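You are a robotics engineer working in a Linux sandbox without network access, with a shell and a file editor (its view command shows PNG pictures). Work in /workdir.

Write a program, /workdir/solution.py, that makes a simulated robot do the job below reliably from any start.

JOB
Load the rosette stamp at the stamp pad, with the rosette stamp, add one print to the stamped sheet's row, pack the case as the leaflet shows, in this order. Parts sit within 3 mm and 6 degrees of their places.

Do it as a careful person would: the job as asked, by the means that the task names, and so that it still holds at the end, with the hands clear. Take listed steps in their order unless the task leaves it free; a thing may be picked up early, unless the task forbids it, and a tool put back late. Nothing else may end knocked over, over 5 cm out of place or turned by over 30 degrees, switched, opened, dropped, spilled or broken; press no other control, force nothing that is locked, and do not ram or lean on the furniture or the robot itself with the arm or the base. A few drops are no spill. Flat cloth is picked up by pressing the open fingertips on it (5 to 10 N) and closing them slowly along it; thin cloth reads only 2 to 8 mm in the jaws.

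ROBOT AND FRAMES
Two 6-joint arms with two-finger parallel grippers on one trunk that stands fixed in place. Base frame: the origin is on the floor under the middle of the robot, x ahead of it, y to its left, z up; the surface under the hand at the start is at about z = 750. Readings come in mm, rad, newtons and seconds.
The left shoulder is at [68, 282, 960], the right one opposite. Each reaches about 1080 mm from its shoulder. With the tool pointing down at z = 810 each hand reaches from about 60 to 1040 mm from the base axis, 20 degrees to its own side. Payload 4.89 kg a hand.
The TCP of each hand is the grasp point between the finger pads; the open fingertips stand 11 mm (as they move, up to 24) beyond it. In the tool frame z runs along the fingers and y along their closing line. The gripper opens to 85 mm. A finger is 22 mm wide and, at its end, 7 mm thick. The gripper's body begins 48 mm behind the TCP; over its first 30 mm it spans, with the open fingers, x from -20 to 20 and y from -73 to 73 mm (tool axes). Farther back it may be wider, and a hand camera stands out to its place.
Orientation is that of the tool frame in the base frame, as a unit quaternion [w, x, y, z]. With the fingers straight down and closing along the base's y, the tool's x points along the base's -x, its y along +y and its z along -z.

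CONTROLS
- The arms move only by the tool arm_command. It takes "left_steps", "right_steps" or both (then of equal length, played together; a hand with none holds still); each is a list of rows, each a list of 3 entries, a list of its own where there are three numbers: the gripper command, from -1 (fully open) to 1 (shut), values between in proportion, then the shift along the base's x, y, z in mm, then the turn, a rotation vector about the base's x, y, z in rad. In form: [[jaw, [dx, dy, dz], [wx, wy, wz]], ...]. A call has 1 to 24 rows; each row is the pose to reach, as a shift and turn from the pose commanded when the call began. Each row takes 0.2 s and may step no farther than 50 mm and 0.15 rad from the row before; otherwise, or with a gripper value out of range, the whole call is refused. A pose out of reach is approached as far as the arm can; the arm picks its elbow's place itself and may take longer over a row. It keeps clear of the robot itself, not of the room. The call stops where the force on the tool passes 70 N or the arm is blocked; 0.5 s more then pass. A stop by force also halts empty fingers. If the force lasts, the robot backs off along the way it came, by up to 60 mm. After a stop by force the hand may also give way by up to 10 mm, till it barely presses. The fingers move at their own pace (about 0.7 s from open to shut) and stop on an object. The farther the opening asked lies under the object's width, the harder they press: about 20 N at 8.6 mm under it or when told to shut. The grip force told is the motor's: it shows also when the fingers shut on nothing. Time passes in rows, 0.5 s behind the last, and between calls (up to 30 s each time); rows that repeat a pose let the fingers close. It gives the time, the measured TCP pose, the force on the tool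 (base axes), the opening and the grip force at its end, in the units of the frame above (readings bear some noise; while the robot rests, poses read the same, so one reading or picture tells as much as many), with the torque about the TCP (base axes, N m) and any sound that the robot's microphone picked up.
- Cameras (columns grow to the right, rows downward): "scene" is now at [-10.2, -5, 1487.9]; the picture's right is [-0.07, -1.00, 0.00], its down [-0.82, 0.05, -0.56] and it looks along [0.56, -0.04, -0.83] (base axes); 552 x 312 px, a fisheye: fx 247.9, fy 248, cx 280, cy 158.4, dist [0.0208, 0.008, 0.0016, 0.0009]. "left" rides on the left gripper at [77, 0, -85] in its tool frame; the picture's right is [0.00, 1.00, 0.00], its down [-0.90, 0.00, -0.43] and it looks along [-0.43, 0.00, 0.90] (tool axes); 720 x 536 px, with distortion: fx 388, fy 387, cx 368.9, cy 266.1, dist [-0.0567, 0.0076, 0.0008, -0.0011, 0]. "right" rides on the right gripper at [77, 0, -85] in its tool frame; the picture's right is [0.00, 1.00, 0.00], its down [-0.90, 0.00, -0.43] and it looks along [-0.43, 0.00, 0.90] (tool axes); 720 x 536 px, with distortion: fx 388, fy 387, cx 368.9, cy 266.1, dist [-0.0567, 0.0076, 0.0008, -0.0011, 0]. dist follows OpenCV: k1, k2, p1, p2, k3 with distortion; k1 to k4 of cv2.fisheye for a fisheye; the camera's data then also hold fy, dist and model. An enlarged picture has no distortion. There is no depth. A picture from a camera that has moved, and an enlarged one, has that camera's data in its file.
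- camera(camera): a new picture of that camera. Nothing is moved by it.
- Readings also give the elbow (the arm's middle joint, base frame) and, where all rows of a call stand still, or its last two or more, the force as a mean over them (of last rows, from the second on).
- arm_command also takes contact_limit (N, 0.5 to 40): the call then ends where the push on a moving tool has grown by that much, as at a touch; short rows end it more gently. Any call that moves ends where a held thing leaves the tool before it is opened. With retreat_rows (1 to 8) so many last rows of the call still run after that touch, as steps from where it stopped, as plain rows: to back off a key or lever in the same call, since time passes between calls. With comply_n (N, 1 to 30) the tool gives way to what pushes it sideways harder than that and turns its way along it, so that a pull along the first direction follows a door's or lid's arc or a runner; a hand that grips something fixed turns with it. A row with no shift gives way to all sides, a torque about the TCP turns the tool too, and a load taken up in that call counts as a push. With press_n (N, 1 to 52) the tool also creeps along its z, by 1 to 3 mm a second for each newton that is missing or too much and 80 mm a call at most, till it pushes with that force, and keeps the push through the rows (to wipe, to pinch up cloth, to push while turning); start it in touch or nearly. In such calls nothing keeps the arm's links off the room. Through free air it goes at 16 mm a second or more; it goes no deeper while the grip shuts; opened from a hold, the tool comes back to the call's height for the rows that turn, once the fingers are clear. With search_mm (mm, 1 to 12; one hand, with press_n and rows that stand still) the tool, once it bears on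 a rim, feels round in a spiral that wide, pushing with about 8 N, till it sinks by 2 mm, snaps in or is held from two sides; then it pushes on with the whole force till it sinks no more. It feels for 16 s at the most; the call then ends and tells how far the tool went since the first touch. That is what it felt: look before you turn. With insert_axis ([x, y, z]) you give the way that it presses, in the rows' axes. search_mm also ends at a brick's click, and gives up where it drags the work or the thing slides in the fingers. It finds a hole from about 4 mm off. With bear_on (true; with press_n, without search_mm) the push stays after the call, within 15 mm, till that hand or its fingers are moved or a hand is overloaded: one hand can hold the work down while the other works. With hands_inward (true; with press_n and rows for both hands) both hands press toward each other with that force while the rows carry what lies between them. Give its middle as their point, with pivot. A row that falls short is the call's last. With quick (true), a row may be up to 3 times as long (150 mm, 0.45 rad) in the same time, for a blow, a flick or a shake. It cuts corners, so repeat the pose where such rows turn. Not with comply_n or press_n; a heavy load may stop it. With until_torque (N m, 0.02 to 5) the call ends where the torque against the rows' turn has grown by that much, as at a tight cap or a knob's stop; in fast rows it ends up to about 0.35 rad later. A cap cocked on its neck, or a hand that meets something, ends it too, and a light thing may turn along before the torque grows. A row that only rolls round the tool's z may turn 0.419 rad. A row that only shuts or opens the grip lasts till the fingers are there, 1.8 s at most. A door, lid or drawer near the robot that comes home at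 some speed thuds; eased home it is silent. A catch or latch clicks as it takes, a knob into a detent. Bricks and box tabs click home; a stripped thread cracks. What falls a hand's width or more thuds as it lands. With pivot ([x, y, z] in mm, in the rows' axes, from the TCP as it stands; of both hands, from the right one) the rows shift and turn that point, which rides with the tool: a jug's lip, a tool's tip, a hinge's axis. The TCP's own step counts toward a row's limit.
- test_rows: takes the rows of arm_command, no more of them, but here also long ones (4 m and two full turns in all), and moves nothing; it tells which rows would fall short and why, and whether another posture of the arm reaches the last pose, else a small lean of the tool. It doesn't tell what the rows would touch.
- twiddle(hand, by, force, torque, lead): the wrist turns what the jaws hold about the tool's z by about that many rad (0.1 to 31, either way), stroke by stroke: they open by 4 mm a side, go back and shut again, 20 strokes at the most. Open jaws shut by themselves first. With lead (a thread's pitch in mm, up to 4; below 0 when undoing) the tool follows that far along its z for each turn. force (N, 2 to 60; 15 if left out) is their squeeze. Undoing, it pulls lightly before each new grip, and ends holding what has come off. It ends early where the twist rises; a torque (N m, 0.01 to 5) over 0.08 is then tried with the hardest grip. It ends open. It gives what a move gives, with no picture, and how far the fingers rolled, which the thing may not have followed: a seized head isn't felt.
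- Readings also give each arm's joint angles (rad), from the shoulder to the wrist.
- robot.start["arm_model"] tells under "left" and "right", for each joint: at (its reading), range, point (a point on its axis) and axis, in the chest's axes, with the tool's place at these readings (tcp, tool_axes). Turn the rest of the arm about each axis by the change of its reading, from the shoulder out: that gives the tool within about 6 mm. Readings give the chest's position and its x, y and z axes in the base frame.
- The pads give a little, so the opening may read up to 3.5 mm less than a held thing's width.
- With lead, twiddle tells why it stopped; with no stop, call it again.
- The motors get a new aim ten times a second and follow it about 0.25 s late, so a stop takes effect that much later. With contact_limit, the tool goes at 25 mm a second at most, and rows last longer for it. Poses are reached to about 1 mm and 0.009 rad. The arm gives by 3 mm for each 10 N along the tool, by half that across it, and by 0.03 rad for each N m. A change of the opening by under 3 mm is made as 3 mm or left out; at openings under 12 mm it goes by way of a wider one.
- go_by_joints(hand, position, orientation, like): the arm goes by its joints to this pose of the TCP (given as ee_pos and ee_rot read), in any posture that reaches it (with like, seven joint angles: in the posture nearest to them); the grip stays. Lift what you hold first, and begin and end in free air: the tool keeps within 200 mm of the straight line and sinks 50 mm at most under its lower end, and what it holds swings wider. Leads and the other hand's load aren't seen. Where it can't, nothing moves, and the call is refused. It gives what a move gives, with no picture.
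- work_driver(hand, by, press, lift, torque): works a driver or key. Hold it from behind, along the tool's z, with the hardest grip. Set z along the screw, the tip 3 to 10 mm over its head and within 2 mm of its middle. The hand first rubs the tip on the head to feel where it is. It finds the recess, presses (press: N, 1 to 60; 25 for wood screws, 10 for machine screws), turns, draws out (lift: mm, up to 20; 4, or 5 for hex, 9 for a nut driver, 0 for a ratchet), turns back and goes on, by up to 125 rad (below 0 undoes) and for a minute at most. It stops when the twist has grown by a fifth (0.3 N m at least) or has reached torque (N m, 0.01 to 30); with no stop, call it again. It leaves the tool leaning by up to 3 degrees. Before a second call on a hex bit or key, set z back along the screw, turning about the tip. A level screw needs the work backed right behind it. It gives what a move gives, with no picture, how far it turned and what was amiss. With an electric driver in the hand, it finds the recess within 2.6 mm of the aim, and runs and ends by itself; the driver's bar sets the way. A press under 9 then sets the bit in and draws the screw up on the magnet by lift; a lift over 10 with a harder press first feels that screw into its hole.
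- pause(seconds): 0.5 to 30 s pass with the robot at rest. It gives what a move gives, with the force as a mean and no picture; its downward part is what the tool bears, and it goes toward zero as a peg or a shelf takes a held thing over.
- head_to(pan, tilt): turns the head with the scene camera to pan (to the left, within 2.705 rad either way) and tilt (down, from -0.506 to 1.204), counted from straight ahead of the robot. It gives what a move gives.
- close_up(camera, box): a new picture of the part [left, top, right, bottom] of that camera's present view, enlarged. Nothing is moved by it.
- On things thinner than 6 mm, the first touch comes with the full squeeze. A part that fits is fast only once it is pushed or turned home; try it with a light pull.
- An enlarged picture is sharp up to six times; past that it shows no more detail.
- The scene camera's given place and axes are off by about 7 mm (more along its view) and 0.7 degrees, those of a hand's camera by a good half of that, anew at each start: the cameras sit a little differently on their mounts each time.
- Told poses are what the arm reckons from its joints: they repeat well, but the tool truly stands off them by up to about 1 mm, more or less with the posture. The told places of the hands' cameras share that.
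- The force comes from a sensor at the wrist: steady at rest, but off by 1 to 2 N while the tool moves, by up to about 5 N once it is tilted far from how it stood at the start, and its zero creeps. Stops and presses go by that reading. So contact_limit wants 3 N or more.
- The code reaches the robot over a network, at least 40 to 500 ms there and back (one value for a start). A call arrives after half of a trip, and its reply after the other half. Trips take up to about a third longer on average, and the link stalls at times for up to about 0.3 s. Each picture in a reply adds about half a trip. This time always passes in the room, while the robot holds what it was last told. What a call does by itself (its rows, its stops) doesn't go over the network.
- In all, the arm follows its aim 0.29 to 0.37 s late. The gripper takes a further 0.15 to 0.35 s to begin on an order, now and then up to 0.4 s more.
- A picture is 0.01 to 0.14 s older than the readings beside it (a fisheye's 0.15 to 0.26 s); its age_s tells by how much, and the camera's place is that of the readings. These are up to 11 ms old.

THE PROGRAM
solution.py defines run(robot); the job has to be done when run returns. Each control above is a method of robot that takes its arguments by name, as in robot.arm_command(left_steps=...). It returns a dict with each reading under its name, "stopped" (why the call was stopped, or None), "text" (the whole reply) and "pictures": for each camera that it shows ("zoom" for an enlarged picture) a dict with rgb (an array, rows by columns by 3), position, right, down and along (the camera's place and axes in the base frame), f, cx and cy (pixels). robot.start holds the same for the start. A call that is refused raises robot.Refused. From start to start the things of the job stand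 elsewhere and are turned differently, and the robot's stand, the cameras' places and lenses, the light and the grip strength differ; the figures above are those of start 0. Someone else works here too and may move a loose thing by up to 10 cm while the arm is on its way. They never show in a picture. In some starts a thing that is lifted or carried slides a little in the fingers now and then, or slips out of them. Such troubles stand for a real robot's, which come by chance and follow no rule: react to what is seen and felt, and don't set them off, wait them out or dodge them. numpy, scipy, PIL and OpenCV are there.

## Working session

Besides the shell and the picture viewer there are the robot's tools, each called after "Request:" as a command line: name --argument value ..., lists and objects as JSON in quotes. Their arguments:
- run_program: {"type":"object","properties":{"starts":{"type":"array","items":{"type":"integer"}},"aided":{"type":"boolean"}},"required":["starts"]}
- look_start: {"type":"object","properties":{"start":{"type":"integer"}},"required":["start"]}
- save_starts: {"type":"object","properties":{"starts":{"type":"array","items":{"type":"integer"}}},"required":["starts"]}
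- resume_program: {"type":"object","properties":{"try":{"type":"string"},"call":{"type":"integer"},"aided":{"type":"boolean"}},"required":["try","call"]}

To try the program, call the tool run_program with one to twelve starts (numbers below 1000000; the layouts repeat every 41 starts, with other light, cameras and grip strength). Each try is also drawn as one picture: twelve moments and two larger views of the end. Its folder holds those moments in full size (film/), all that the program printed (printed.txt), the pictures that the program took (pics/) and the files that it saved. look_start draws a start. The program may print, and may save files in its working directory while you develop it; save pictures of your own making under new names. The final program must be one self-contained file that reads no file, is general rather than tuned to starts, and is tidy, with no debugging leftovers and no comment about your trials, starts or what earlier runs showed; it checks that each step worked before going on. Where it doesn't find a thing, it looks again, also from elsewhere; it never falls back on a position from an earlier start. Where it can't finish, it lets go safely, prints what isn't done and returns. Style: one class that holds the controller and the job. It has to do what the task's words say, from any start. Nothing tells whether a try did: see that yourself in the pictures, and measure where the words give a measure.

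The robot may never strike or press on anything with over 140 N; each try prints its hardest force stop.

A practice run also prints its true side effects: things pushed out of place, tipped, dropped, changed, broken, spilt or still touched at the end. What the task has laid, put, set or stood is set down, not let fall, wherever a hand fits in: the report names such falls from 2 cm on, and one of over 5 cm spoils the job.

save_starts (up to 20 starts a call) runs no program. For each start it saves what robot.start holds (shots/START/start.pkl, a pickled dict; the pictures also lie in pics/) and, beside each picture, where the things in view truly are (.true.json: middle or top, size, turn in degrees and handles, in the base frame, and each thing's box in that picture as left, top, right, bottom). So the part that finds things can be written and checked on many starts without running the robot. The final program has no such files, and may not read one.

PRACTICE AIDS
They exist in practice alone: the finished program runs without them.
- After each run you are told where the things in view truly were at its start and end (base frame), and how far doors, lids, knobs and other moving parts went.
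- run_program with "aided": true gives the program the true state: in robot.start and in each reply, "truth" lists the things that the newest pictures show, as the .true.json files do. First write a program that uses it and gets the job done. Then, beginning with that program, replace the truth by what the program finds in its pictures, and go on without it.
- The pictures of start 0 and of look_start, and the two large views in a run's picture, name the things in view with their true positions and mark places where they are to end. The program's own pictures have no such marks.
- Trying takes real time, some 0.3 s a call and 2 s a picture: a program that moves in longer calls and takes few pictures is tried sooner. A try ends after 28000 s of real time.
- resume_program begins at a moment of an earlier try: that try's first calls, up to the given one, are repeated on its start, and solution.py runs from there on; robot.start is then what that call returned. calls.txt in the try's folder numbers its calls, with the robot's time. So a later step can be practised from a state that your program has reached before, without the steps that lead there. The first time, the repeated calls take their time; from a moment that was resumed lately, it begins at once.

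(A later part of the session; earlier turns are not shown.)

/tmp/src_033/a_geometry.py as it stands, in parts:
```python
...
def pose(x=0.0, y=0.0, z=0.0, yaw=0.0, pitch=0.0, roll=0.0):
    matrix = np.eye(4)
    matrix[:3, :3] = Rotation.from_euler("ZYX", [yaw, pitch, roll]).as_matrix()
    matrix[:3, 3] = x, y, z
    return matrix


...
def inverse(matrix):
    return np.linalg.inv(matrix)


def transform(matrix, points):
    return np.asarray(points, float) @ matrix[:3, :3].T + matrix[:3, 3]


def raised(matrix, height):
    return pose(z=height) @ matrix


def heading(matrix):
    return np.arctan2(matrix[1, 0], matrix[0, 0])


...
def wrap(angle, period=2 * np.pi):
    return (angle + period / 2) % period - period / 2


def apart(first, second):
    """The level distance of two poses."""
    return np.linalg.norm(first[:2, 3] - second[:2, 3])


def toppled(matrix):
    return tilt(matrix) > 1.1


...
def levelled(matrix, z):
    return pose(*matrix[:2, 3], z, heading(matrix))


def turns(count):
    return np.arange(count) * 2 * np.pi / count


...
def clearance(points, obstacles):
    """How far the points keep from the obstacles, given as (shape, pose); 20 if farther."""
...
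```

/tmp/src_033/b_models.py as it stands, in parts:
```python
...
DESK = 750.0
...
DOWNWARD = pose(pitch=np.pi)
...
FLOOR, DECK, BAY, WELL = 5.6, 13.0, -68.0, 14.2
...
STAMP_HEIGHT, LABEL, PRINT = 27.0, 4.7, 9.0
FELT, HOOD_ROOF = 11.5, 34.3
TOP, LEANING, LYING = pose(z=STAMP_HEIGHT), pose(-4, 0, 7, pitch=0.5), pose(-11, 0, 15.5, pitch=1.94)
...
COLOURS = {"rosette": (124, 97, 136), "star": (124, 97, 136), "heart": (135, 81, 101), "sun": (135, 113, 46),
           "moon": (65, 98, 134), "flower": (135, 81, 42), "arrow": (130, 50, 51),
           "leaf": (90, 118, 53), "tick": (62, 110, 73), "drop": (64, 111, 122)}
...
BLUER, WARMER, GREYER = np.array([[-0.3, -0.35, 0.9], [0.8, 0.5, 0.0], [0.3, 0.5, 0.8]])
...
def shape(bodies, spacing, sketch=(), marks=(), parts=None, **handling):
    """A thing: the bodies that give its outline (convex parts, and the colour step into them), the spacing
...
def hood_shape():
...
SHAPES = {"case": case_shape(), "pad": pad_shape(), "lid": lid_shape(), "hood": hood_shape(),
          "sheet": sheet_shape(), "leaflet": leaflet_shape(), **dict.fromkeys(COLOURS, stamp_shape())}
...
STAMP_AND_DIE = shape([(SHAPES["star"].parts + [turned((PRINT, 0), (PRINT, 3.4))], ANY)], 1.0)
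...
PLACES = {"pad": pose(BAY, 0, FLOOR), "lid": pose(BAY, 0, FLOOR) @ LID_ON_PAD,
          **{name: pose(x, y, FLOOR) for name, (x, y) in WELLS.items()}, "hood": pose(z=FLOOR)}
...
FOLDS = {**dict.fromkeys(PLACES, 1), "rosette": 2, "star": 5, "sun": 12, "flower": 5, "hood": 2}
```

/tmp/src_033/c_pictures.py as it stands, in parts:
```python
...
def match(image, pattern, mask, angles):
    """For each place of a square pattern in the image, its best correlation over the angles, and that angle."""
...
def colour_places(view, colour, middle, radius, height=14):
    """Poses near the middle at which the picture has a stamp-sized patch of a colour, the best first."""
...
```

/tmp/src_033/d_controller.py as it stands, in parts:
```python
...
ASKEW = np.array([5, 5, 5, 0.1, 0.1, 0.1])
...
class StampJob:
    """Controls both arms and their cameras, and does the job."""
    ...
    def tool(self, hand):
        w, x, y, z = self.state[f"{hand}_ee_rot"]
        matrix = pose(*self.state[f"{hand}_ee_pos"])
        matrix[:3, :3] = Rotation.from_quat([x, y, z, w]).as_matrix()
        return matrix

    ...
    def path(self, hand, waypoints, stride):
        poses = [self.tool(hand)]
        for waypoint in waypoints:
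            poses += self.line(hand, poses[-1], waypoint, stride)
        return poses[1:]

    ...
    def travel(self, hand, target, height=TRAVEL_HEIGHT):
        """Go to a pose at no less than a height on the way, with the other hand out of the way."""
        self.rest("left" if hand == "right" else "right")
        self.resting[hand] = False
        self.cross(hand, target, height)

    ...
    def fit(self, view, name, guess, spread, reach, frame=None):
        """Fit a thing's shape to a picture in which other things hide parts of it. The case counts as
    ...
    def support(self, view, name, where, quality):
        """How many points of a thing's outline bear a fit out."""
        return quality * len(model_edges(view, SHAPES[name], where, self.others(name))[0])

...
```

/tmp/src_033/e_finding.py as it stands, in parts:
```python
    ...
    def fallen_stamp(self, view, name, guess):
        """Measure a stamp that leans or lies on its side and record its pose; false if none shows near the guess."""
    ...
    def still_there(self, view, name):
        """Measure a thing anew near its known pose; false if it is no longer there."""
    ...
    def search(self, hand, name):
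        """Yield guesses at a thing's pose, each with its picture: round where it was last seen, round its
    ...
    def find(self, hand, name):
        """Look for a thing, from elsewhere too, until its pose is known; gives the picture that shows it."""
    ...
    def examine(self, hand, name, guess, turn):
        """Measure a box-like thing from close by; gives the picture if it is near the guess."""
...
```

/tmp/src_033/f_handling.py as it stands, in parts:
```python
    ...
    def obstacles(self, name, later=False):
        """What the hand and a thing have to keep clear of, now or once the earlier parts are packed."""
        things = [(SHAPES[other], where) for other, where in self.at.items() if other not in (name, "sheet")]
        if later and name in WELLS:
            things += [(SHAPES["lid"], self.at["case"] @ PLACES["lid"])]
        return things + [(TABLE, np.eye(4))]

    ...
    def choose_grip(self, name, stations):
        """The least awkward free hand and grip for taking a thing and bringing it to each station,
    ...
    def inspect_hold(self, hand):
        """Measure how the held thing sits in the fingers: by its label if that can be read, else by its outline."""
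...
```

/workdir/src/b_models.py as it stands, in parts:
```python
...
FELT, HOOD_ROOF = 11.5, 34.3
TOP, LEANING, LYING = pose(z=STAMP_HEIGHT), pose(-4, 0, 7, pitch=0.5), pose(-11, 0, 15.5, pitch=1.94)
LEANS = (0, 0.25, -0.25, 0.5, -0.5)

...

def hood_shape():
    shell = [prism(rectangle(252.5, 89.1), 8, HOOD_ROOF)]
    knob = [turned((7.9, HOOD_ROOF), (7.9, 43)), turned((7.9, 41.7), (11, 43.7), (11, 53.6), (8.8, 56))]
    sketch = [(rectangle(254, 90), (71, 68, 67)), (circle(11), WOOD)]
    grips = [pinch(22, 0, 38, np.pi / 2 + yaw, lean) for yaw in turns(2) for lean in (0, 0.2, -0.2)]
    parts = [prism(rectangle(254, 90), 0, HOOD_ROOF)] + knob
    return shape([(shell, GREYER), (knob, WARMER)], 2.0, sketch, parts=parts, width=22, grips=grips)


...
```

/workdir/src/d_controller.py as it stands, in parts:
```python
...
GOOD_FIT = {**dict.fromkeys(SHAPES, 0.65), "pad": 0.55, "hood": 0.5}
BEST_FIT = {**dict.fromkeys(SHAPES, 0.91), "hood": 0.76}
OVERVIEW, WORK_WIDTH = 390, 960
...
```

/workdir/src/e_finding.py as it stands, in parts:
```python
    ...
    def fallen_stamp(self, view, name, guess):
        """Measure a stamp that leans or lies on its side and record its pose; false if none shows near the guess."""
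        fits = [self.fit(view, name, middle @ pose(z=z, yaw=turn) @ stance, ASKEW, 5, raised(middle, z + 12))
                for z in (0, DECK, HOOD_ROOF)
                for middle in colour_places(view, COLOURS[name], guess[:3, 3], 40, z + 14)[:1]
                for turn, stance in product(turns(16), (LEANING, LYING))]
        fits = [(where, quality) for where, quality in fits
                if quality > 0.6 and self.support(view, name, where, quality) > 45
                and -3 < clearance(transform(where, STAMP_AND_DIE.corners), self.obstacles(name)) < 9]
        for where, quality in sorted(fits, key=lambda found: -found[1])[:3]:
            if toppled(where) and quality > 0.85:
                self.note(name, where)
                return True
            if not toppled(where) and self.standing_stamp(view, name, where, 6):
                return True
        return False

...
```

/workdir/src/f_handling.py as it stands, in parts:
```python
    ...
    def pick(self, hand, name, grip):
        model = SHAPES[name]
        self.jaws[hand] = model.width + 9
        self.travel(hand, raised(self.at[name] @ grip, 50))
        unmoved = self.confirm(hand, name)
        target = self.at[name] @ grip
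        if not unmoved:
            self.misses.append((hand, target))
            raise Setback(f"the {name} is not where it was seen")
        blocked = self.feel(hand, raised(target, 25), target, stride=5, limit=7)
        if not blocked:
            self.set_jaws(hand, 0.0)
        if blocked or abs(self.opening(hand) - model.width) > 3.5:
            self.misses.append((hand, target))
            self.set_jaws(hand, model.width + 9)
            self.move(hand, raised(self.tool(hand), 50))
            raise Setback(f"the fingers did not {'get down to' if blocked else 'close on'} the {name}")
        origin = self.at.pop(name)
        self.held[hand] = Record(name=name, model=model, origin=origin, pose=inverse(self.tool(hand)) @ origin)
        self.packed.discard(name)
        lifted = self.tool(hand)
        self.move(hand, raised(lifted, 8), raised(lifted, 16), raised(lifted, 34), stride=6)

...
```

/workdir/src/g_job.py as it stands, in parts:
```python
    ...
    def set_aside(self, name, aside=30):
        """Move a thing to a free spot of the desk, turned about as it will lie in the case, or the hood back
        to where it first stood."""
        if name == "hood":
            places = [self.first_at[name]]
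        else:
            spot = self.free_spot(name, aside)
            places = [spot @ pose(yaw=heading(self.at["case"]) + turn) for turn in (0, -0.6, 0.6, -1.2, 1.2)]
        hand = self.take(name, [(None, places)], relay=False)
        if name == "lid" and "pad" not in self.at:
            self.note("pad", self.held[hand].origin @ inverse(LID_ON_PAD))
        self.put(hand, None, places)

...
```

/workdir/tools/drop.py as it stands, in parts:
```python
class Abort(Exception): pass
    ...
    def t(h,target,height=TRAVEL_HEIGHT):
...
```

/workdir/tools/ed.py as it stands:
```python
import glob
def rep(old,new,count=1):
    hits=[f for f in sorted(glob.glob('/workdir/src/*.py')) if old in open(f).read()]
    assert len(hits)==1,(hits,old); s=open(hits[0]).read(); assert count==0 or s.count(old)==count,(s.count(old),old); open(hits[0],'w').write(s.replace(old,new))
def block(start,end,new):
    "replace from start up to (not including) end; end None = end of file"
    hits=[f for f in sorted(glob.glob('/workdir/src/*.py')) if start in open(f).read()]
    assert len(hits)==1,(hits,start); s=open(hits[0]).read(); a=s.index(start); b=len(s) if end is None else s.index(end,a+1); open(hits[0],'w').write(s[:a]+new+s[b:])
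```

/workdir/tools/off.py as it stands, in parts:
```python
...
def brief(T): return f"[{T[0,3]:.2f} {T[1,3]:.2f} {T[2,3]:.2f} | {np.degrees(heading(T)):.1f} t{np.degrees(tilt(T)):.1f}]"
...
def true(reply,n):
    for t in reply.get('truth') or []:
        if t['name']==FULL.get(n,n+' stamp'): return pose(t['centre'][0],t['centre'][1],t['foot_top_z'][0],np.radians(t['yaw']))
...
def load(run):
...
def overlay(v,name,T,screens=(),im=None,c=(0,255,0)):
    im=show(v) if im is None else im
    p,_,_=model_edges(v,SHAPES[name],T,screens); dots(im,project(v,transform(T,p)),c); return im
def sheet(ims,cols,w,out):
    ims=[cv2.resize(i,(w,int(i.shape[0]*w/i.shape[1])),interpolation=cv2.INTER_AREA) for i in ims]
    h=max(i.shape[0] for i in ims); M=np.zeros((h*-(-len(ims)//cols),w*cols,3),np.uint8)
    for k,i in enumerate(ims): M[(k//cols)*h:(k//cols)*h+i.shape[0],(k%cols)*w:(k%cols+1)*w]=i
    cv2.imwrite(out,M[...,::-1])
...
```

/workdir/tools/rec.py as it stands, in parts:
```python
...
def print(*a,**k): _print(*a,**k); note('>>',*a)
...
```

```bash
cd /workdir; cat tools/vw.py; cat tools/off.py; python3 tools/vw.py 033_start162 2 640 333:hood 345:hood 347:hood 349:hood
```

```text
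# vw.py run cols width call[:name[,name]] ...  -> /tmp/m.png (overlay of the believed poses after the picture)
import sys; sys.path.insert(0,'/workdir/tools')
from off import *
j,log,V,X=load(sys.argv[1]); ims=[]
for a in sys.argv[4:]:
    k,*n=a.split(':'); k=int(k); v=V[k](); im=show(v)
    if k+1 in X: restore(j,X[k+1])
    for m in (n[0].split(',') if n else []):
        l=j.held[v.hand]; T=v.tool@l.pose if l and l.name==m else j.at.get(m)
        if T is not None: overlay(v,m,T,j.others(m),im)
    cv2.putText(im,str(k),(5,25),0,0.9,(255,255,0),2); ims.append(im)
sheet(ims,int(sys.argv[2]),int(sys.argv[3]),'/tmp/m.png')
# offline helpers: load the built program's namespace and the views of a log
import sys,pickle,glob,types,numpy as np,cv2,os
src=''.join(open(f).read() for f in sorted(glob.glob('/workdir/src/*.py')))
exec(src,globals())
np.set_printoptions(precision=2,suppress=True,linewidth=200)
def brief(T): return f"[{T[0,3]:.2f} {T[1,3]:.2f} {T[2,3]:.2f} | {np.degrees(heading(T)):.1f} t{np.degrees(tilt(T)):.1f}]"
FULL={'case':'stamp case','pad':'stamp pad','lid':'stamp pad lid','hood':'clear hood','sheet':'stamped sheet'}
def true(reply,n):
    for t in reply.get('truth') or []:
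        if t['name']==FULL.get(n,n+' stamp'): return pose(t['centre'][0],t['centre'][1],t['foot_top_z'][0],np.radians(t['yaw']))
def dec(r):
    r=dict(r); r['pictures']={k:{**p,'rgb':cv2.imdecode(p['rgb'],1)} for k,p in r.get('pictures',{}).items()}; return r
def load(run):
    log,extra=pickle.load(open(f'/workdir/runs/{run}/log.pkl','rb'))
    j=StampJob(types.SimpleNamespace(start=dec(log[0][2])))
    if isinstance(extra,dict) and "left" in extra: j.optics={h:np.r_[T[:3,3],Rotation.from_matrix(T[:3,:3]).as_rotvec(),0] for h,T in extra.items()}
    V={}
    for k,(n,a,r) in enumerate(log):
        j.state.update(r)
        if n in('camera','close_up') and a['camera'] in SIDE:
            def mk(r=r,a=a,st=dict(j.state),n=n,k=k):
                if k in extra: restore(j,extra[k])
                j.state=dict(st); v=j.as_view(a['camera'],dec(r)['pictures']['zoom' if n=='close_up' else a['camera']]); v.hand=a['camera']; v.reply=r; return v
            V[k]=mk
    return j,log,V,extra
def show(v,gain=None):
    g=gain or 255/np.percentile(v.rgb,99.5)
    return np.ascontiguousarray((255*np.clip(v.rgb*g/255,0,1)**0.8).astype(np.uint8))
def dots(im,px,c=(0,255,0),r=1):
    for p in px: cv2.circle(im,(int(p[0]*16),int(p[1]*16)),int(r*16),c,-1,cv2.LINE_AA,4)
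def overlay(v,name,T,screens=(),im=None,c=(0,255,0)):
    im=show(v) if im is None else im
    p,_,_=model_edges(v,SHAPES[name],T,screens); dots(im,project(v,transform(T,p)),c); return im
def sheet(ims,cols,w,out):
    ims=[cv2.resize(i,(w,int(i.shape[0]*w/i.shape[1])),interpolation=cv2.INTER_AREA) for i in ims]
    h=max(i.shape[0] for i in ims); M=np.zeros((h*-(-len(ims)//cols),w*cols,3),np.uint8)
    for k,i in enumerate(ims): M[(k//cols)*h:(k//cols)*h+i.shape[0],(k%cols)*w:(k%cols+1)*w]=i
    cv2.imwrite(out,M[...,::-1])
from scipy.spatial import cKDTree
from scipy.optimize import least_squares
def dimfit(views,make,p0,sig,T0,free=(1,1,1,0,0,1),scopes=(2,1.2,0.8,0.6),screens=(),perview=0.25):
    """joint fit of dims, one pose, and a small camera shift per view"""
    names=list(p0); n=len(names); fr=np.array(free,float)*[3,3,3,.03,.03,.03]
    x=np.zeros(n+6+3*len(views)); S=np.r_[[sig.get(k,1.0) for k in names],fr,np.full(3*len(views),perview)]
    def un(x):
        y=x*S; m=make(**{k:p0[k]+y[i] for i,k in enumerate(names)}); T=T0@offset(y[n:n+6])
        return m,[pose(*y[n+6+3*i:n+9+3*i])@T for i in range(len(views))],T
    for sc in scopes:
        m,Ts,_=un(x); E=[seen_edges(v,m,T,screens,sc) for v,T in zip(views,Ts)]
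        def res(x):
            m,Ts,_=un(x); m.spacing*=0.7; out=[]
            for v,T,e in zip(views,Ts,E):
                p,d,_=model_edges(v,m,T,()); px=project(v,transform(T,p)); t=project(v,transform(T,p+0.1*d))-px; t/=np.linalg.norm(t,axis=1,keepdims=True); nn=np.c_[t[:,1],-t[:,0]]
                _,i=cKDTree(np.c_[px,nn*3*e.scale]).query(np.c_[e.found,e.inward*3*e.scale])
                out.append(np.sum((px[i]-e.found)*nn[i],1)/e.scale*e.weight)
            return np.concatenate(out)
        for it in range(3):
            r=res(x); J=np.array([(res(x+0.05*(np.arange(len(x))==k))-r)/0.05 if S[k] else 0*r for k in range(len(x))]).T
            J=np.clip(J,-8*S,8*S) if False else J
            w=1/(1+(r/(sc/3))**2)**2/0.5**2
            x=x-np.linalg.solve(J.T@(J*w[:,None])+np.eye(len(x)),J.T@(w*r)+x)
    m,Ts,T=un(x); y=x*S
    print({k:round(p0[k]+y[i],2) for i,k in enumerate(names)},brief(T),'med',np.median(np.abs(res(x))).round(3)); print(y[n+6:].reshape(-1,3).T)
    return m,Ts
def ov(v,m,T):
    im=show(v); p,_,_=model_edges(v,m,T,()); dots(im,project(v,transform(T,p)),(255,0,0)); return im
def restore(j,blob):
    d=pickle.loads(blob); d['held']={h:l and Record(name=l[0],model=SHAPES[l[0]],pose=l[1],origin=l[2] if len(l)>2 else None) for h,l in d['held'].items()}; vars(j).update(d)
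def fmt(x):
    if isinstance(x,np.ndarray) and x.shape==(4,4): return brief(x)
    if isinstance(x,(float,np.floating)): return f'{x:.2f}'
    if isinstance(x,(tuple,list)): return '('+' '.join(fmt(y) for y in x)+')'
    return str(x)
```

View /tmp/m.png

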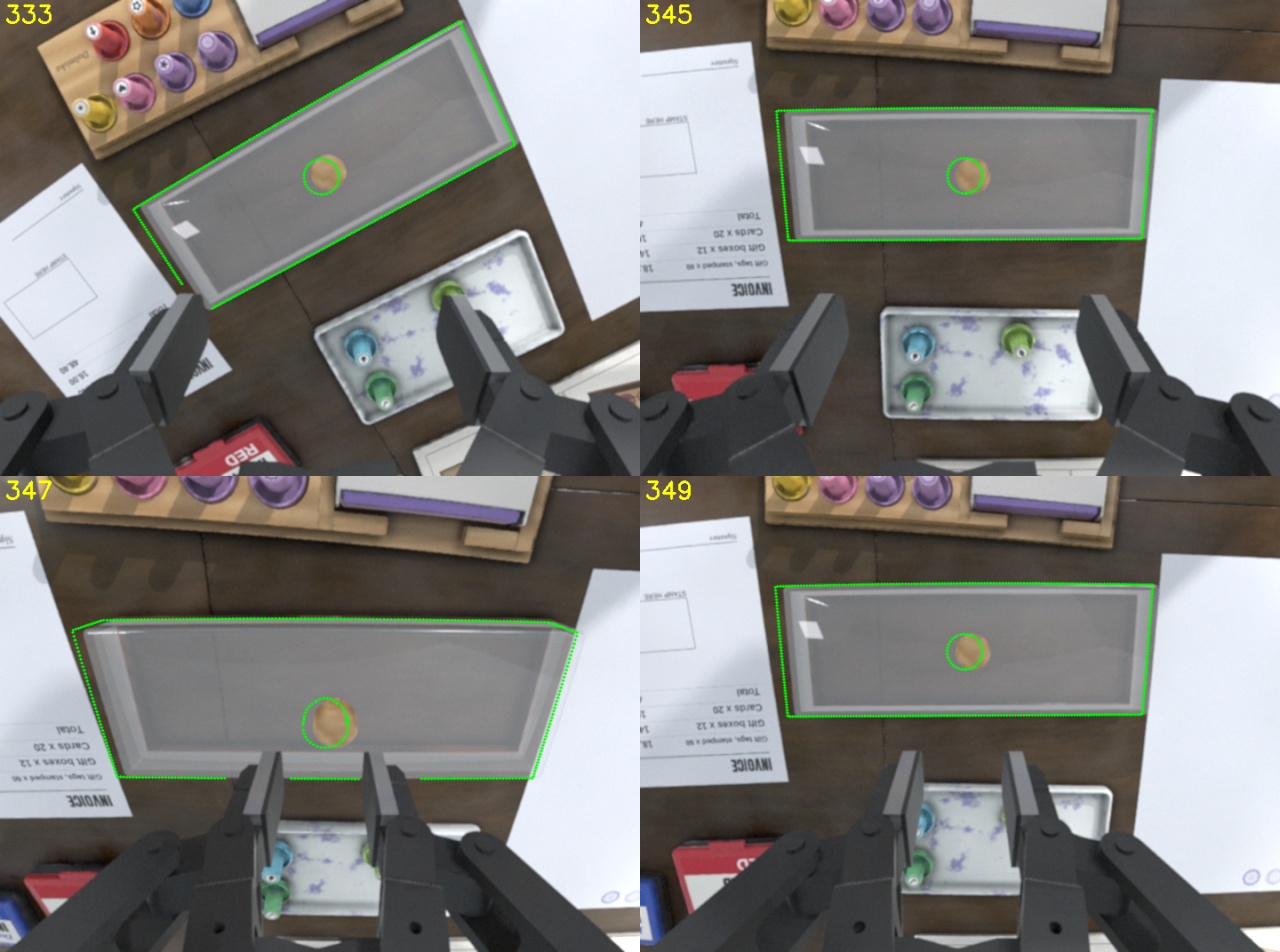

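```bash
cd /workdir; cat > /tmp/h1.py <<'E'
import sys,re; sys.path.insert(0,'/workdir/tools')
import off
from off import *
H=SHAPES['hood']; base=list(H.bodies)
rows=[]
for d in sorted(glob.glob('/workdir/runs/03[23]*'))[int(sys.argv[1])::2]:
    run=os.path.basename(d); j,log,V,X=load(run)
    for l in open(d+'/trace.txt'):
        m=re.match(r'#(\d+) t\d+ +(exam|still|hold) hood',l)
        if not m: continue
        k=int(m[1]); kind=m[2]
        if k not in V: continue
        out=[]
        for w in (1,4):
            H.bodies=base[:1]+base[1:]*w
            v=V[k](); T=true(v.reply,'hood')
            if T is None: break
            j.look_at=lambda *a:v; j.face=lambda *a:None; q=[0]
            f=StampJob.fit
            def ft(*a,**kw):
                r=f(j,*a,**kw); q[0]=max(q[0],r[1]); return r
            j.fit=ft
            if kind=='hold':
                j.put_back=lambda h:None
                try: j.inspect_hold(v.hand); ok=True
                except Setback: ok=False
                W=v.tool@j.held[v.hand].pose
            elif kind=='still': ok=j.still_there(v,'hood'); W=j.at['hood']
            else:
                g=j.at.get('hood')
                if g is None or apart(g,T)>12: g=levelled(T@pose(-4,3,0,0.03),DESK)
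                ok=bool(j.examine(v.hand,'hood',g,0)); W=j.at.get('hood',g)
            e=inverse(T)@W
            out.append(f"{int(ok)} q{q[0]:.2f} {e[0,3]:5.1f} {e[1,3]:5.1f} {e[2,3]:5.1f} {np.degrees(wrap(heading(e),np.pi)):5.1f}")
        print(run[-3:],k,kind.ljust(5),' | '.join(out),flush=True)
E
(python3 /tmp/h1.py 0 > /tmp/h1a.txt & python3 /tmp/h1.py 1 > /tmp/h1b.txt; wait); cat /tmp/h1a.txt /tmp/h1b.txt | wc -l; python3 - <<'E'
import numpy as np,collections
R=collections.defaultdict(list)
for l in open('/tmp/h1a.txt').readlines()+open('/tmp/h1b.txt').readlines():
    p=l.replace('|','').replace('q','').split()
    if len(p)<15: continue
    a=np.array(p[3:],float).reshape(2,6); R[p[2]].append(a)
    if np.abs(a[:,2:4]).max()>1.6 or a[:,0].min()==0: print(l,end='')
for k,a in R.items():
    a=np.array(a); a=a[(np.abs(a[:,:,2:4]).max(axis=(1,2))<3)&(a[:,:,0].min(1)>0)]; print(k,len(a)); print(a.mean(0).round(2)); print(a.std(0).round(2)); print(a[:,:,1].min(0))
E
```

```text
145
161 435 exam  1 q0.67  -1.7  -4.8   3.5   0.3 | 1 q0.61  -2.4  -2.5   0.5   0.4
161 437 exam  1 q0.79  -1.0  -5.1   7.9  -0.1 | 1 q0.68  -1.1  -4.9   7.6  -0.1
161 439 still 1 q0.85  -0.7  -5.1   8.3  -0.2 | 1 q0.74  -0.7  -5.1   8.3  -0.2
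165 13 exam  1 q0.84  -3.7  -0.1   0.6  -0.7 | 1 q0.87   1.1  -0.2   0.6  -0.7
142 323 hold  1 q0.74   1.5  -0.5   1.8   0.4 | 1 q0.62   1.8  -0.6   1.8   0.5
156 346 exam  1 q0.72  -1.3  -4.7   8.5   0.5 | 1 q0.70  -1.4  -4.5   8.2   0.4
156 350 exam  1 q0.87  -1.0  -5.6   8.8   0.1 | 1 q0.84  -0.9  -5.6   8.7   0.2
156 352 exam  0 q0.68  -0.9  -5.5   8.7   0.1 | 1 q0.71  -1.0  -5.3   8.7   0.2
156 356 exam  1 q0.81   0.4  -6.5  13.1  -0.2 | 1 q0.78  -0.7  -5.1   8.6   0.1
156 358 still 1 q0.67  -1.1  -6.1   9.6  -0.2 | 1 q0.75  -0.1  -6.5  12.9  -0.2
162 327 still 0 q0.10  12.9  44.6   0.8  -1.6 | 0 q0.07  12.9  44.6   0.8  -1.6
162 329 exam  1 q0.87  -4.2   0.4   0.6  -0.1 | 1 q0.91   0.5   0.4   0.5  -0.1
162 345 exam  1 q0.87   5.6  -0.3   0.6  -0.1 | 1 q0.89   0.5  -0.3   0.5  -0.1
162 347 still 0 q0.80   5.6  -0.3   0.6  -0.1 | 0 q0.78   5.6  -0.3   0.6  -0.1
162 349 exam  1 q0.87   5.6   0.1   0.6  -0.2 | 1 q0.90   0.5   0.1   0.6  -0.2
162 361 exam  1 q0.87   5.3   0.2   0.6  -0.1 | 1 q0.90   0.3   0.2   0.5  -0.1
162 363 exam  1 q0.87   5.4   0.2   0.9  -0.2 | 1 q0.90   0.3   0.2   0.8  -0.2
162 365 exam  1 q0.87   5.6  -0.1   0.5  -0.1 | 1 q0.90   0.6  -0.1   0.5  -0.1
162 377 exam  1 q0.87   5.6   0.6   0.7  -0.1 | 1 q0.90   0.6   0.6   0.7  -0.1
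162 379 exam  1 q0.87   5.4  -0.1   0.6  -0.2 | 1 q0.90   0.5  -0.2   0.5  -0.2
162 381 exam  1 q0.87   5.5  -0.1   0.6  -0.2 | 1 q0.89   0.5  -0.2   0.6  -0.2
162 393 exam  1 q0.87   5.3   0.1   0.5  -0.1 | 1 q0.90   0.4   0.2   0.5  -0.1
162 395 exam  1 q0.87   5.5   0.1   0.7  -0.2 | 1 q0.90   0.5   0.1   0.7  -0.2
162 397 exam  1 q0.87   5.6   0.1   0.7  -0.2 | 1 q0.90   0.6   0.1   0.7  -0.2
162 409 exam  1 q0.86   5.5  -0.0   0.7  -0.1 | 1 q0.87   0.5  -0.0   0.6  -0.1
162 411 exam  1 q0.86   5.5  -0.0   0.7  -0.1 | 1 q0.86   0.5  -0.0   0.7  -0.1
162 413 exam  1 q0.86   5.5  -0.1   0.6  -0.1 | 1 q0.88   0.4  -0.1   0.6  -0.1
162 425 exam  1 q0.87   5.6   0.2   0.7  -0.1 | 1 q0.90   0.6   0.2   0.8  -0.1
162 427 exam  1 q0.87   5.6   0.1   0.7  -0.1 | 1 q0.90   0.6   0.1   0.6  -0.1
162 429 exam  1 q0.87   5.5  -0.1   0.5  -0.1 | 1 q0.90   0.6  -0.1   0.5  -0.1
162 441 exam  1 q0.87   5.6   0.0   0.8  -0.1 | 1 q0.89   0.6   0.0   0.8  -0.1
162 443 exam  1 q0.87   5.7  -0.1   0.7  -0.1 | 1 q0.88   0.7  -0.1   0.7  -0.1
162 445 exam  1 q0.86   5.6  -0.1   0.8  -0.1 | 1 q0.89   0.7  -0.1   0.7  -0.1
162 457 exam  1 q0.87   5.7  -0.0   0.5  -0.1 | 1 q0.90   0.6  -0.0   0.4  -0.1
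162 459 exam  1 q0.86   5.6  -0.1   0.7  -0.1 | 1 q0.88   0.7  -0.1   0.6  -0.1
162 461 exam  1 q0.86   5.4   0.1   0.7  -0.2 | 1 q0.88   0.4   0.1   0.8  -0.2
162 473 exam  1 q0.87   5.1  -0.1   0.6  -0.2 | 1 q0.90   0.2  -0.1   0.6  -0.2
162 475 exam  1 q0.87   5.6  -0.1   0.6  -0.1 | 1 q0.90   0.5  -0.1   0.5  -0.1
exam 73
[[ 1.    0.91  0.03 -0.21  0.55 -0.04]
 [ 1.    0.89  0.03 -0.22  0.57 -0.04]]
[[0.   0.05 0.42 0.49 0.26 0.34]
 [0.   0.06 0.44 0.48 0.28 0.34]]
[0.83 0.74]
still 18
[[ 1.    0.83  0.13 -0.42  0.42  0.02]
 [ 1.    0.8   0.13 -0.42  0.48  0.01]]
[[0.   0.05 0.4  0.43 0.2  0.35]
 [0.   0.05 0.43 0.43 0.23 0.35]]
[0.75 0.73]
hold 17
[[ 1.    0.8   0.09 -0.55  1.09  0.08]
 [ 1.    0.67  0.02 -0.59  1.16  0.08]]
[[0.   0.04 0.76 0.63 0.68 0.35]
 [0.   0.05 0.76 0.63 0.7  0.38]]
[0.74 0.61]
```

```bash
cd /workdir; sed -i 's/for w in (1,4):/for w in (1,2):/; s/H.bodies=base\[:1\]+base\[1:\]\*w/H.bodies=base+[(base[1][0][1:],WARMER)]*w/' /tmp/h1.py; cat > /tmp/h2.py <<'E'
import numpy as np,collections
R=collections.defaultdict(list)
for l in open('/tmp/h1a.txt').readlines()+open('/tmp/h1b.txt').readlines():
    p=l.replace('|','').replace('q','').split()
    if len(p)<15: continue
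    a=np.array(p[3:],float).reshape(2,6); R[p[2]].append(a)
    if np.abs(a[:,2:4]).max()>1.6 or a[:,0].min()==0: print(l,end='')
for k,a in R.items():
    a=np.array(a); a=a[(np.abs(a[:,:,2:4]).max(axis=(1,2))<3)&(a[:,:,0].min(1)>0)]; print(k,len(a)); print(a.mean(0).round(2)); print(a.std(0).round(2)); print(a[:,:,1].min(0))
E
(python3 /tmp/h1.py 0 > /tmp/h1a.txt & python3 /tmp/h1.py 1 > /tmp/h1b.txt; wait); python3 /tmp/h2.py
```

```text
161 435 exam  1 q0.65  -3.3  -0.6   3.8  -0.2 | 1 q0.63  -2.4  -2.5   0.5   0.4
161 437 exam  1 q0.74  -1.1  -4.9   7.5  -0.1 | 1 q0.70  -1.1  -4.9   7.5  -0.1
161 439 still 1 q0.81  -0.7  -5.1   8.3  -0.2 | 1 q0.78  -0.7  -5.1   8.3  -0.2
142 323 hold  1 q0.70   1.6  -0.6   1.9   0.5 | 1 q0.67   1.7  -0.6   1.9   0.5
156 346 exam  1 q0.71  -1.4  -4.6   8.3   0.4 | 1 q0.86   0.1  -6.3  12.9  -0.1
156 350 exam  1 q0.85  -0.9  -5.6   8.7   0.2 | 1 q0.85  -0.9  -5.6   8.7   0.2
156 352 exam  1 q0.73  -1.0  -5.2   8.6   0.2 | 1 q0.73  -1.0  -5.3   8.7   0.2
156 356 exam  1 q0.81   0.4  -6.5  13.1  -0.2 | 1 q0.82   0.4  -6.5  13.1  -0.2
156 358 still 1 q0.78  -0.1  -6.5  12.9  -0.2 | 1 q0.76  -0.1  -6.5  12.9  -0.2
162 327 still 0 q0.09  12.9  44.6   0.8  -1.6 | 0 q0.08  12.9  44.6   0.8  -1.6
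162 347 still 0 q0.79   5.6  -0.3   0.6  -0.1 | 0 q0.78   5.6  -0.3   0.6  -0.1
exam 100
[[ 1.    0.9   0.17 -0.15  0.58 -0.07]
 [ 1.    0.89  0.17 -0.15  0.58 -0.07]]
[[0.   0.05 0.44 0.44 0.24 0.3 ]
 [0.   0.05 0.44 0.44 0.24 0.3 ]]
[0.81 0.77]
still 18
[[ 1.    0.82  0.14 -0.42  0.43  0.02]
 [ 1.    0.81  0.15 -0.42  0.46  0.02]]
[[0.   0.04 0.42 0.43 0.23 0.34]
 [0.   0.04 0.42 0.43 0.24 0.34]]
[0.73 0.74]
hold 17
[[ 1.    0.75  0.07 -0.56  1.09  0.08]
 [ 1.    0.71  0.05 -0.55  1.09  0.08]]
[[0.   0.04 0.74 0.62 0.67 0.37]
 [0.   0.04 0.75 0.61 0.67 0.37]]
[0.68 0.64]
```

```bash
cd /workdir; python3 - <<'E'
import glob,re,collections
n=0;C=collections.Counter()
for f in sorted(glob.glob('runs/0[23]*/trace.txt')):
    L=open(f).read().split('\n'); r=f.split('/')[1]
    if int(r[:3]) in(25,27,30,31): continue
    n+=1; dropped=False
    for i,l in enumerate(L):
        if 'DROP' in l: dropped=True
        m=re.search(r'SETBACK the (\w+) slipped',l)
        if m:
            if dropped: dropped=False; continue
            C[m[1]]+=1
            if m[1] in('pad','lid'): continue
            row=re.search(r'row (\d+)',L[i-1]); nx=next((x for x in L[i:] if 'exam '+m[1] in x),''); pv=next((x for x in L[i::-1] if 'still '+m[1] in x),'')
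            print(r,m[1],row and row[1],pv[pv.find('true'):],'->',nx[nx.find('true'):])
print(n,C)
E
```

```text
020_start21 rosette None true [955.0, 74.0] 750.0 -151.0 t0 -> true [954.0, 73.0] 750.0 -155.0 t0
020_start31 rosette 16 true [805.0, -76.0] 750.0 -61.0 t0 -> true [534.0, -119.0] 750.0 -102.0 t0
020_start37 rosette 6 true [754.0, 264.0] 750.0 87.0 t0 -> true [477.0, 244.0] 762.0 131.0 t0
021_start2 rosette 7 true [855.0, 124.0] 750.0 -60.0 t0 -> true [839.0, 177.0] 750.0 -48.0 t0
024_start100 hood 8 true [710.0, -255.0] 750.0 -87.0 t0 -> true [712.0, -254.0] 750.0 -87.0 t0
024_start106 star 10 true [799.0, 162.0] 750.0 -26.0 t0 -> true [758.0, 35.0] 750.0 -33.0 t0
026_start113 rosette 13 true [676.0, 139.0] 750.0 -101.0 t0 -> true [451.0, 53.0] 762.0 -96.0 t0
028_start125 rosette 8 true [507.0, 226.0] 750.0 163.0 t0 -> true [493.0, 260.0] 739.0 -131.0 t111
028_start131 rosette 16 true [957.0, -26.0] 750.0 -150.0 t0 -> true [700.0, 65.0] 741.0 -117.0 t111
028_start131 rosette 3 true [700.0, 65.0] 741.0 -117.0 t111 -> true [700.0, 71.0] 739.0 -102.0 t110
028_start135 star None true [508.0, 133.0] 738.0 39.0 t111 -> true [469.0, 71.0] 750.0 3.0 t0
029_start137 rosette 7 true [516.0, 328.0] 750.0 164.0 t0 -> true [517.0, 282.0] 750.0 175.0 t0
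029_start137 star 13 true [798.0, 235.0] 750.0 3.0 t0 -> true [681.0, 31.0] 750.0 -35.0 t0
029_start140 sun 5 true [794.0, -184.0] 775.0 -41.0 t111 -> true [959.0, -88.0] 743.0 -154.0 t137
029_start143 rosette 12 true [906.0, -75.0] 750.0 -121.0 t0 -> true [377.0, 67.0] 750.0 -175.0 t0
029_start144 rosette 7 true [650.0, 389.0] 750.0 145.0 t0 -> true [644.0, 382.0] 738.0 -153.0 t111
029_start144 rosette 5 true [635.0, 369.0] 743.0 -111.0 t111 -> true [640.0, 382.0] 750.0 -107.0 t180
029_start146 rosette 20 true [541.0, 261.0] 750.0 -122.0 t0 -> true [594.0, -76.0] 740.0 118.0 t111
029_start146 rosette 13 true [582.0, -91.0] 738.0 107.0 t111 -> true [497.0, -46.0] 738.0 80.0 t111
029_start146 rosette None true [501.0, -54.0] 743.0 81.0 t111 -> true [546.0, 8.0] 750.0 46.0 t0
032_start150 star 7 true [738.0, 109.0] 750.0 123.0 t0 -> true [725.0, 65.0] 750.0 106.0 t0
032_start156 hood 8 true [784.0, -193.0] 750.0 -95.0 t0 -> true [677.0, -203.0] 750.0 -103.0 t13
033_start160 hood 8 true [627.0, -148.0] 750.0 -90.0 t0 -> true [629.0, -148.0] 750.0 -89.0 t0
033_start163 rosette 4 true [560.0, 411.0] 750.0 -137.0 t0 -> true [527.0, -107.0] 753.0 79.0 t23
033_start163 star 18 true [783.0, 284.0] 750.0 -178.0 t0 -> true [572.0, -22.0] 763.0 161.0 t0
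110 Counter({'pad': 19, 'rosette': 16, 'lid': 15, 'star': 5, 'hood': 3, 'sun': 1})
```

```bash
cd /workdir; python3 tools/vw.py 033_start157 1 420 223 && cp /tmp/m.png /tmp/m1.png; python3 tools/vw.py 033_start159 1 420 277 && cp /tmp/m.png /tmp/m2.png; python3 tools/vw.py 033_start165 1 420 300 && python3 -c "
import cv2,numpy as np
cv2.imwrite('/tmp/m.png',np.hstack([cv2.imread(f) for f in('/tmp/m1.png','/tmp/m2.png','/tmp/m.png')]))"; cat /tmp/t5.py
```

```text
import sys; sys.path.insert(0,'/workdir/tools')
from off import *
import time
ims=[]
for run,n,ks in(('028_start125','arrow',(338,342,350)),('028_start132','rosette',(136,142,148,161))):
    j,log,V,X=load(run)
    for k in ks:
        v=V[k](); t=time.time(); T=true(v.reply,n); g=levelled(T,750)@pose(5,-4); r=j.fallen_stamp(v,n,g)
        c=transform(j.at[n],[0,0,13.5]); print(run,k,r,brief(j.at[n]),c,[t['centre'] for t in v.reply['truth'] if n in t['name']],round(time.time()-t,1)); ims.append(overlay(v,n,j.at[n]))
sheet(ims,4,330,'/tmp/m2.png')
j,log,V,X=load('028_start128')
for k,g in((218,pose(470.6,-212.2,750,np.radians(-115))),(468,pose(419.6,-188.4,750,np.radians(-135)))):
    v=V[k](); r=j.measure(v,'case',g); print(brief(r[0]),r[1])
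```

View /tmp/m.png

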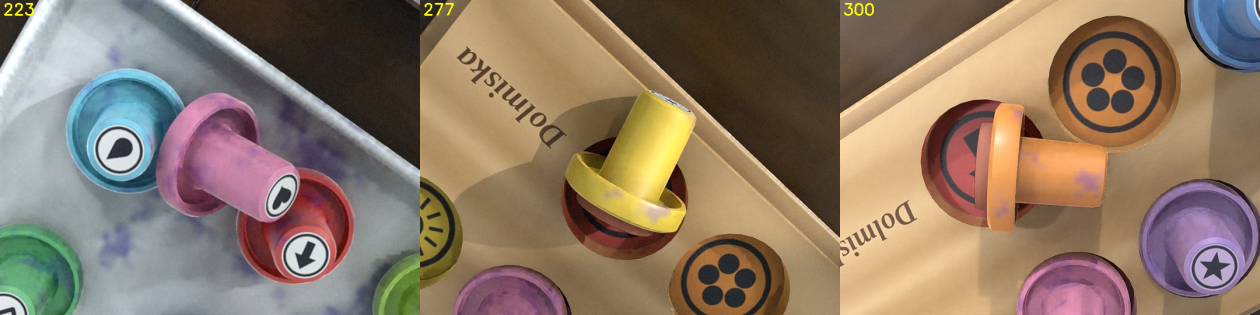

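```bash
cd /workdir/tools; cat > /tmp/e.py <<'E'
from ed import *
rep('''def hood_shape():
''','''def hood_shape():
    """The hood is clear and its outline faint, so the head of its knob counts thrice."""
''')
rep('''    return shape([(shell, GREYER), (knob, WARMER)], 2.0, sketch, parts=parts, width=22, grips=grips)
''','''    bodies = [(shell, GREYER), (knob, WARMER)] + [(knob[1:], WARMER)] * 2
    return shape(bodies, 2.0, sketch, parts=parts, width=22, grips=grips)
''')
rep('''"hood": 0.76}''','''"hood": 0.74}''')
rep('''            places = [self.first_at[name]]
''','''            places = [self.first_at[name] @ pose(yaw=turn) for turn in turns(2)]
''')
rep('''TOP, LEANING, LYING = pose(z=STAMP_HEIGHT), pose(-4, 0, 7, pitch=0.5), pose(-11, 0, 15.5, pitch=1.94)
''','''TOP, LYING = pose(z=STAMP_HEIGHT), pose(-11, 0, 15.5, pitch=1.94)
FALLEN = (pose(-4, 0, 7, pitch=0.5), pose(-8, 0, 11, pitch=0.95), pose(-11, 0, 17, pitch=1.57), LYING)
''')
rep('''product(turns(16), (LEANING, LYING))''','''product(turns(16), FALLEN)''')
rep('''        self.travel(hand, raised(self.at[name] @ grip, 50))
''','''        approach = pose(z=-25) if toppled(self.at[name]) else np.eye(4)
        self.travel(hand, raised(self.at[name] @ grip @ approach, 50))
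''')
E
PYTHONPATH=. python3 /tmp/e.py; cd ..; cat > /tmp/t6.py <<'E'
import sys; sys.path.insert(0,'/workdir/tools')
from off import *
import time
ims=[]
for run,n,ks in(('033_start157','heart',(223,229)),('033_start159','sun',(277,287)),('033_start165','flower',(300,302)),('028_start125','arrow',(338,342))):
    j,log,V,X=load(run)
    for k in ks:
        v=V[k](); t=time.time(); T=true(v.reply,n); g=levelled(T,750)@pose(3,-2); r=j.fallen_stamp(v,n,g)
        c=transform(j.at[n],[0,0,13.5]); print(run,k,r,brief(j.at[n]),c,[t['centre'] for t in v.reply['truth'] if n in t['name']],round(time.time()-t,1)); ims.append(overlay(v,n,j.at[n]))
        if r:
            st="case", [PLACES[n] @ pose(yaw=turn) for turn in turns(FOLDS[n])]
            spot=pose(j.at['sheet'][0,3]-235,j.at['sheet'][1,3]+30,750)
            for s in([st],[(None,[spot])],)+tuple([(None,[spot@pose(yaw=t)@s for t in turns(12)])] for s in(pose(z=7.5,pitch=.8),pose(z=9,pitch=.95),LYING)):
                c=j.choose_grip(n,s); print('   ',c and (c[0],np.degrees(Rotation.from_matrix((c[1]@DOWNWARD)[:3,:3]).as_euler('ZYX')).round()))
sheet(ims,4,330,'/tmp/m.png')
E
python3 /tmp/t6.py
```

```text
033_start157 223 True [716.45 -246.57 763.15 | -30.8 t48.6] [ 714.17 -236.69  772.07] [[714.0, -237.0, 771.0]] 14.4
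    ('right', array([120., -14.,  -0.]))
    ('right', array([120., -14.,  -0.]))
    None
    None
    None
033_start157 229 True [716.26 -246.03 762.54 | -31.9 t47.5] [ 713.98 -236.34  771.66] [[714.0, -237.0, 771.0]] 14.1
    ('right', array([120., -14.,  -0.]))
    ('right', array([120., -14.,  -0.]))
    None
    None
    None
033_start159 277 False [616.68 -234.85 750.00 | 52.5 t0.0] [ 616.68 -234.85  763.5 ] [[560.0, -205.0, 770.0]] 12.9
033_start159 287 False [616.68 -234.85 750.00 | 52.5 t0.0] [ 616.68 -234.85  763.5 ] [[560.0, -205.0, 770.0]] 13.3
033_start165 300 False [529.90 -315.38 750.00 | -118.2 t0.0] [ 529.9  -315.38  763.5 ] [[535.0, -337.0, 770.0]] 13.4
033_start165 302 False [529.90 -315.38 750.00 | -118.2 t0.0] [ 529.9  -315.38  763.5 ] [[535.0, -337.0, 770.0]] 12.4
028_start125 338 True [762.57 -151.69 759.61 | -80.7 t31.0] [ 769.53 -151.68  771.17] [[771.0, -152.0, 770.0]] 15.1
    ('right', array([120., -14.,  -0.]))
    ('right', array([ 60., -14.,   0.]))
    ('right', array([ 30., -14.,  -0.]))
    ('right', array([ 30., -14.,  -0.]))
    None
028_start125 342 True [762.71 -151.60 759.64 | -80.3 t31.0] [ 769.66 -151.6   771.22] [[771.0, -152.0, 770.0]] 15.5
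    ('right', array([120., -14.,  -0.]))
    ('right', array([ 60., -14.,   0.]))
    ('right', array([ 30., -14.,  -0.]))
    ('right', array([ 30., -14.,  -0.]))
    None
```

View /tmp/m.png

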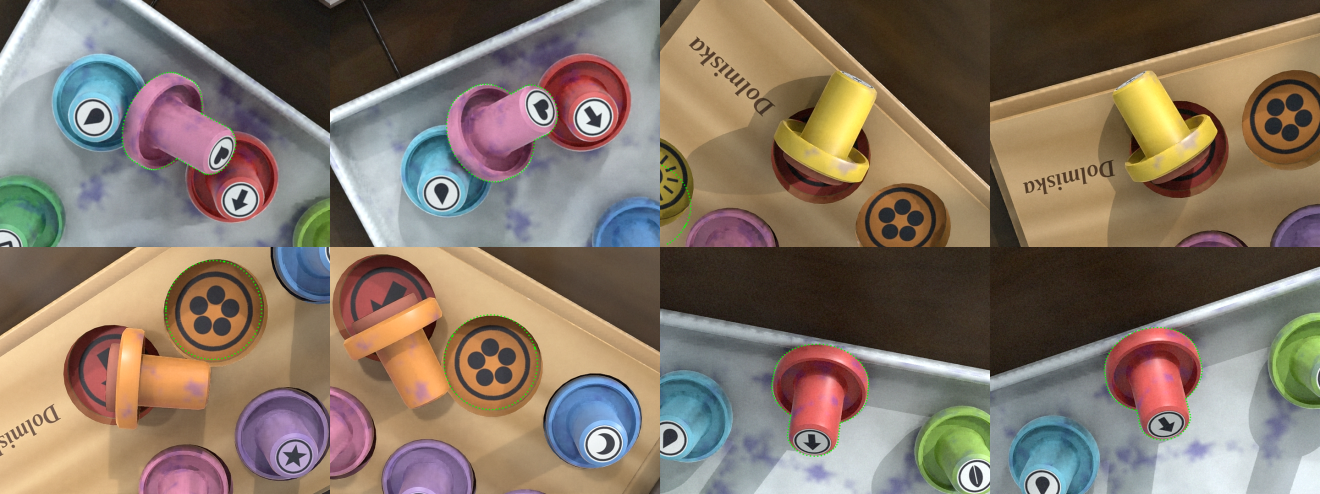

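```bash
cd /workdir; cat > /tmp/t7.py <<'E'
import sys; sys.path.insert(0,'/workdir/tools')
from off import *
for run,n,ks in(('033_start159','sun',(277,287)),('033_start165','flower',(300,302))):
    j,log,V,X=load(run)
    for k in ks:
        v=V[k](); T=true(v.reply,n); g=levelled(T,750)@pose(3,-2)
        fits = [j.fit(v, n, middle @ pose(z=z, yaw=turn) @ stance, ASKEW, 5, raised(middle, z + 12))
                for z in (0, DECK, HOOD_ROOF)
                for middle in colour_places(v, COLOURS[n], g[:3, 3], 40, z + 14)[:1]
                for turn, stance in product(turns(16), FALLEN)]
        print(run,k,[t['centre'] for t in v.reply['truth'] if n in t['name']],[brief(m) for m in colour_places(v, COLOURS[n], g[:3, 3], 40, 14)[:3]])
        for w,q in sorted(fits,key=lambda f:-f[1])[:3]:
            print('  ',brief(w),transform(w,[0,0,13.5]),round(q,2),round(j.support(v,n,w,q)),round(clearance(transform(w, STAMP_AND_DIE.corners), j.obstacles(n)),1))
E
python3 /tmp/t7.py
```

```text
033_start159 277 [[560.0, -205.0, 770.0]] ['[562.77 -206.66 750.00 | 0.0 t0.0]']
   [571.82 -202.02 764.78 | 22.5 t112.2] [ 560.33 -206.92  759.67] 0.67 31 -3.7
   [572.78 -202.89 769.52 | 1.2 t113.3] [ 560.42 -203.97  764.18] 0.66 52 -3.7
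   [554.39 -198.41 764.64 | 135.4 t110.4] [ 563.04 -207.65  759.93] 0.62 26 -3.7
033_start159 287 [[560.0, -205.0, 770.0]] ['[564.27 -205.16 750.00 | 0.0 t0.0]']
   [571.56 -201.25 777.89 | 20.8 t112.8] [ 559.58 -204.64  772.66] 0.77 100 -1.3
   [573.85 -203.80 767.30 | -176.8 t88.3] [ 560.48 -205.59  767.69] 0.72 81 -3.7
   [574.62 -201.94 764.99 | 22.3 t108.8] [ 562.51 -206.03  760.64] 0.69 30 -3.7
033_start165 300 [[535.0, -337.0, 770.0]] ['[534.57 -337.44 750.00 | 0.0 t0.0]', '[531.57 -311.94 750.00 | 0.0 t0.0]']
   [526.92 -348.46 769.35 | 116.8 t89.8] [ 535.62 -338.14  769.4 ] 0.98 116 -3.5
   [542.73 -339.90 764.80 | -22.4 t112.0] [ 531.11 -335.23  759.74] 0.6 18 -3.7
   [539.42 -339.81 755.83 | 135.1 t29.1] [ 534.7  -335.25  767.62] 0.57 20 -3.7
033_start165 302 [[535.0, -337.0, 770.0]] ['[534.57 -335.94 750.00 | 0.0 t0.0]']
   [526.55 -347.91 769.54 | -156.6 t91.0] [ 535.25 -337.6   769.29] 0.93 97 -3.5
   [540.05 -330.89 764.89 | 44.9 t111.5] [ 530.93 -339.52  759.93] 0.61 19 -3.7
   [535.66 -325.02 764.18 | 90.3 t110.1] [ 534.9  -337.67  759.53] 0.6 18 -3.7
```

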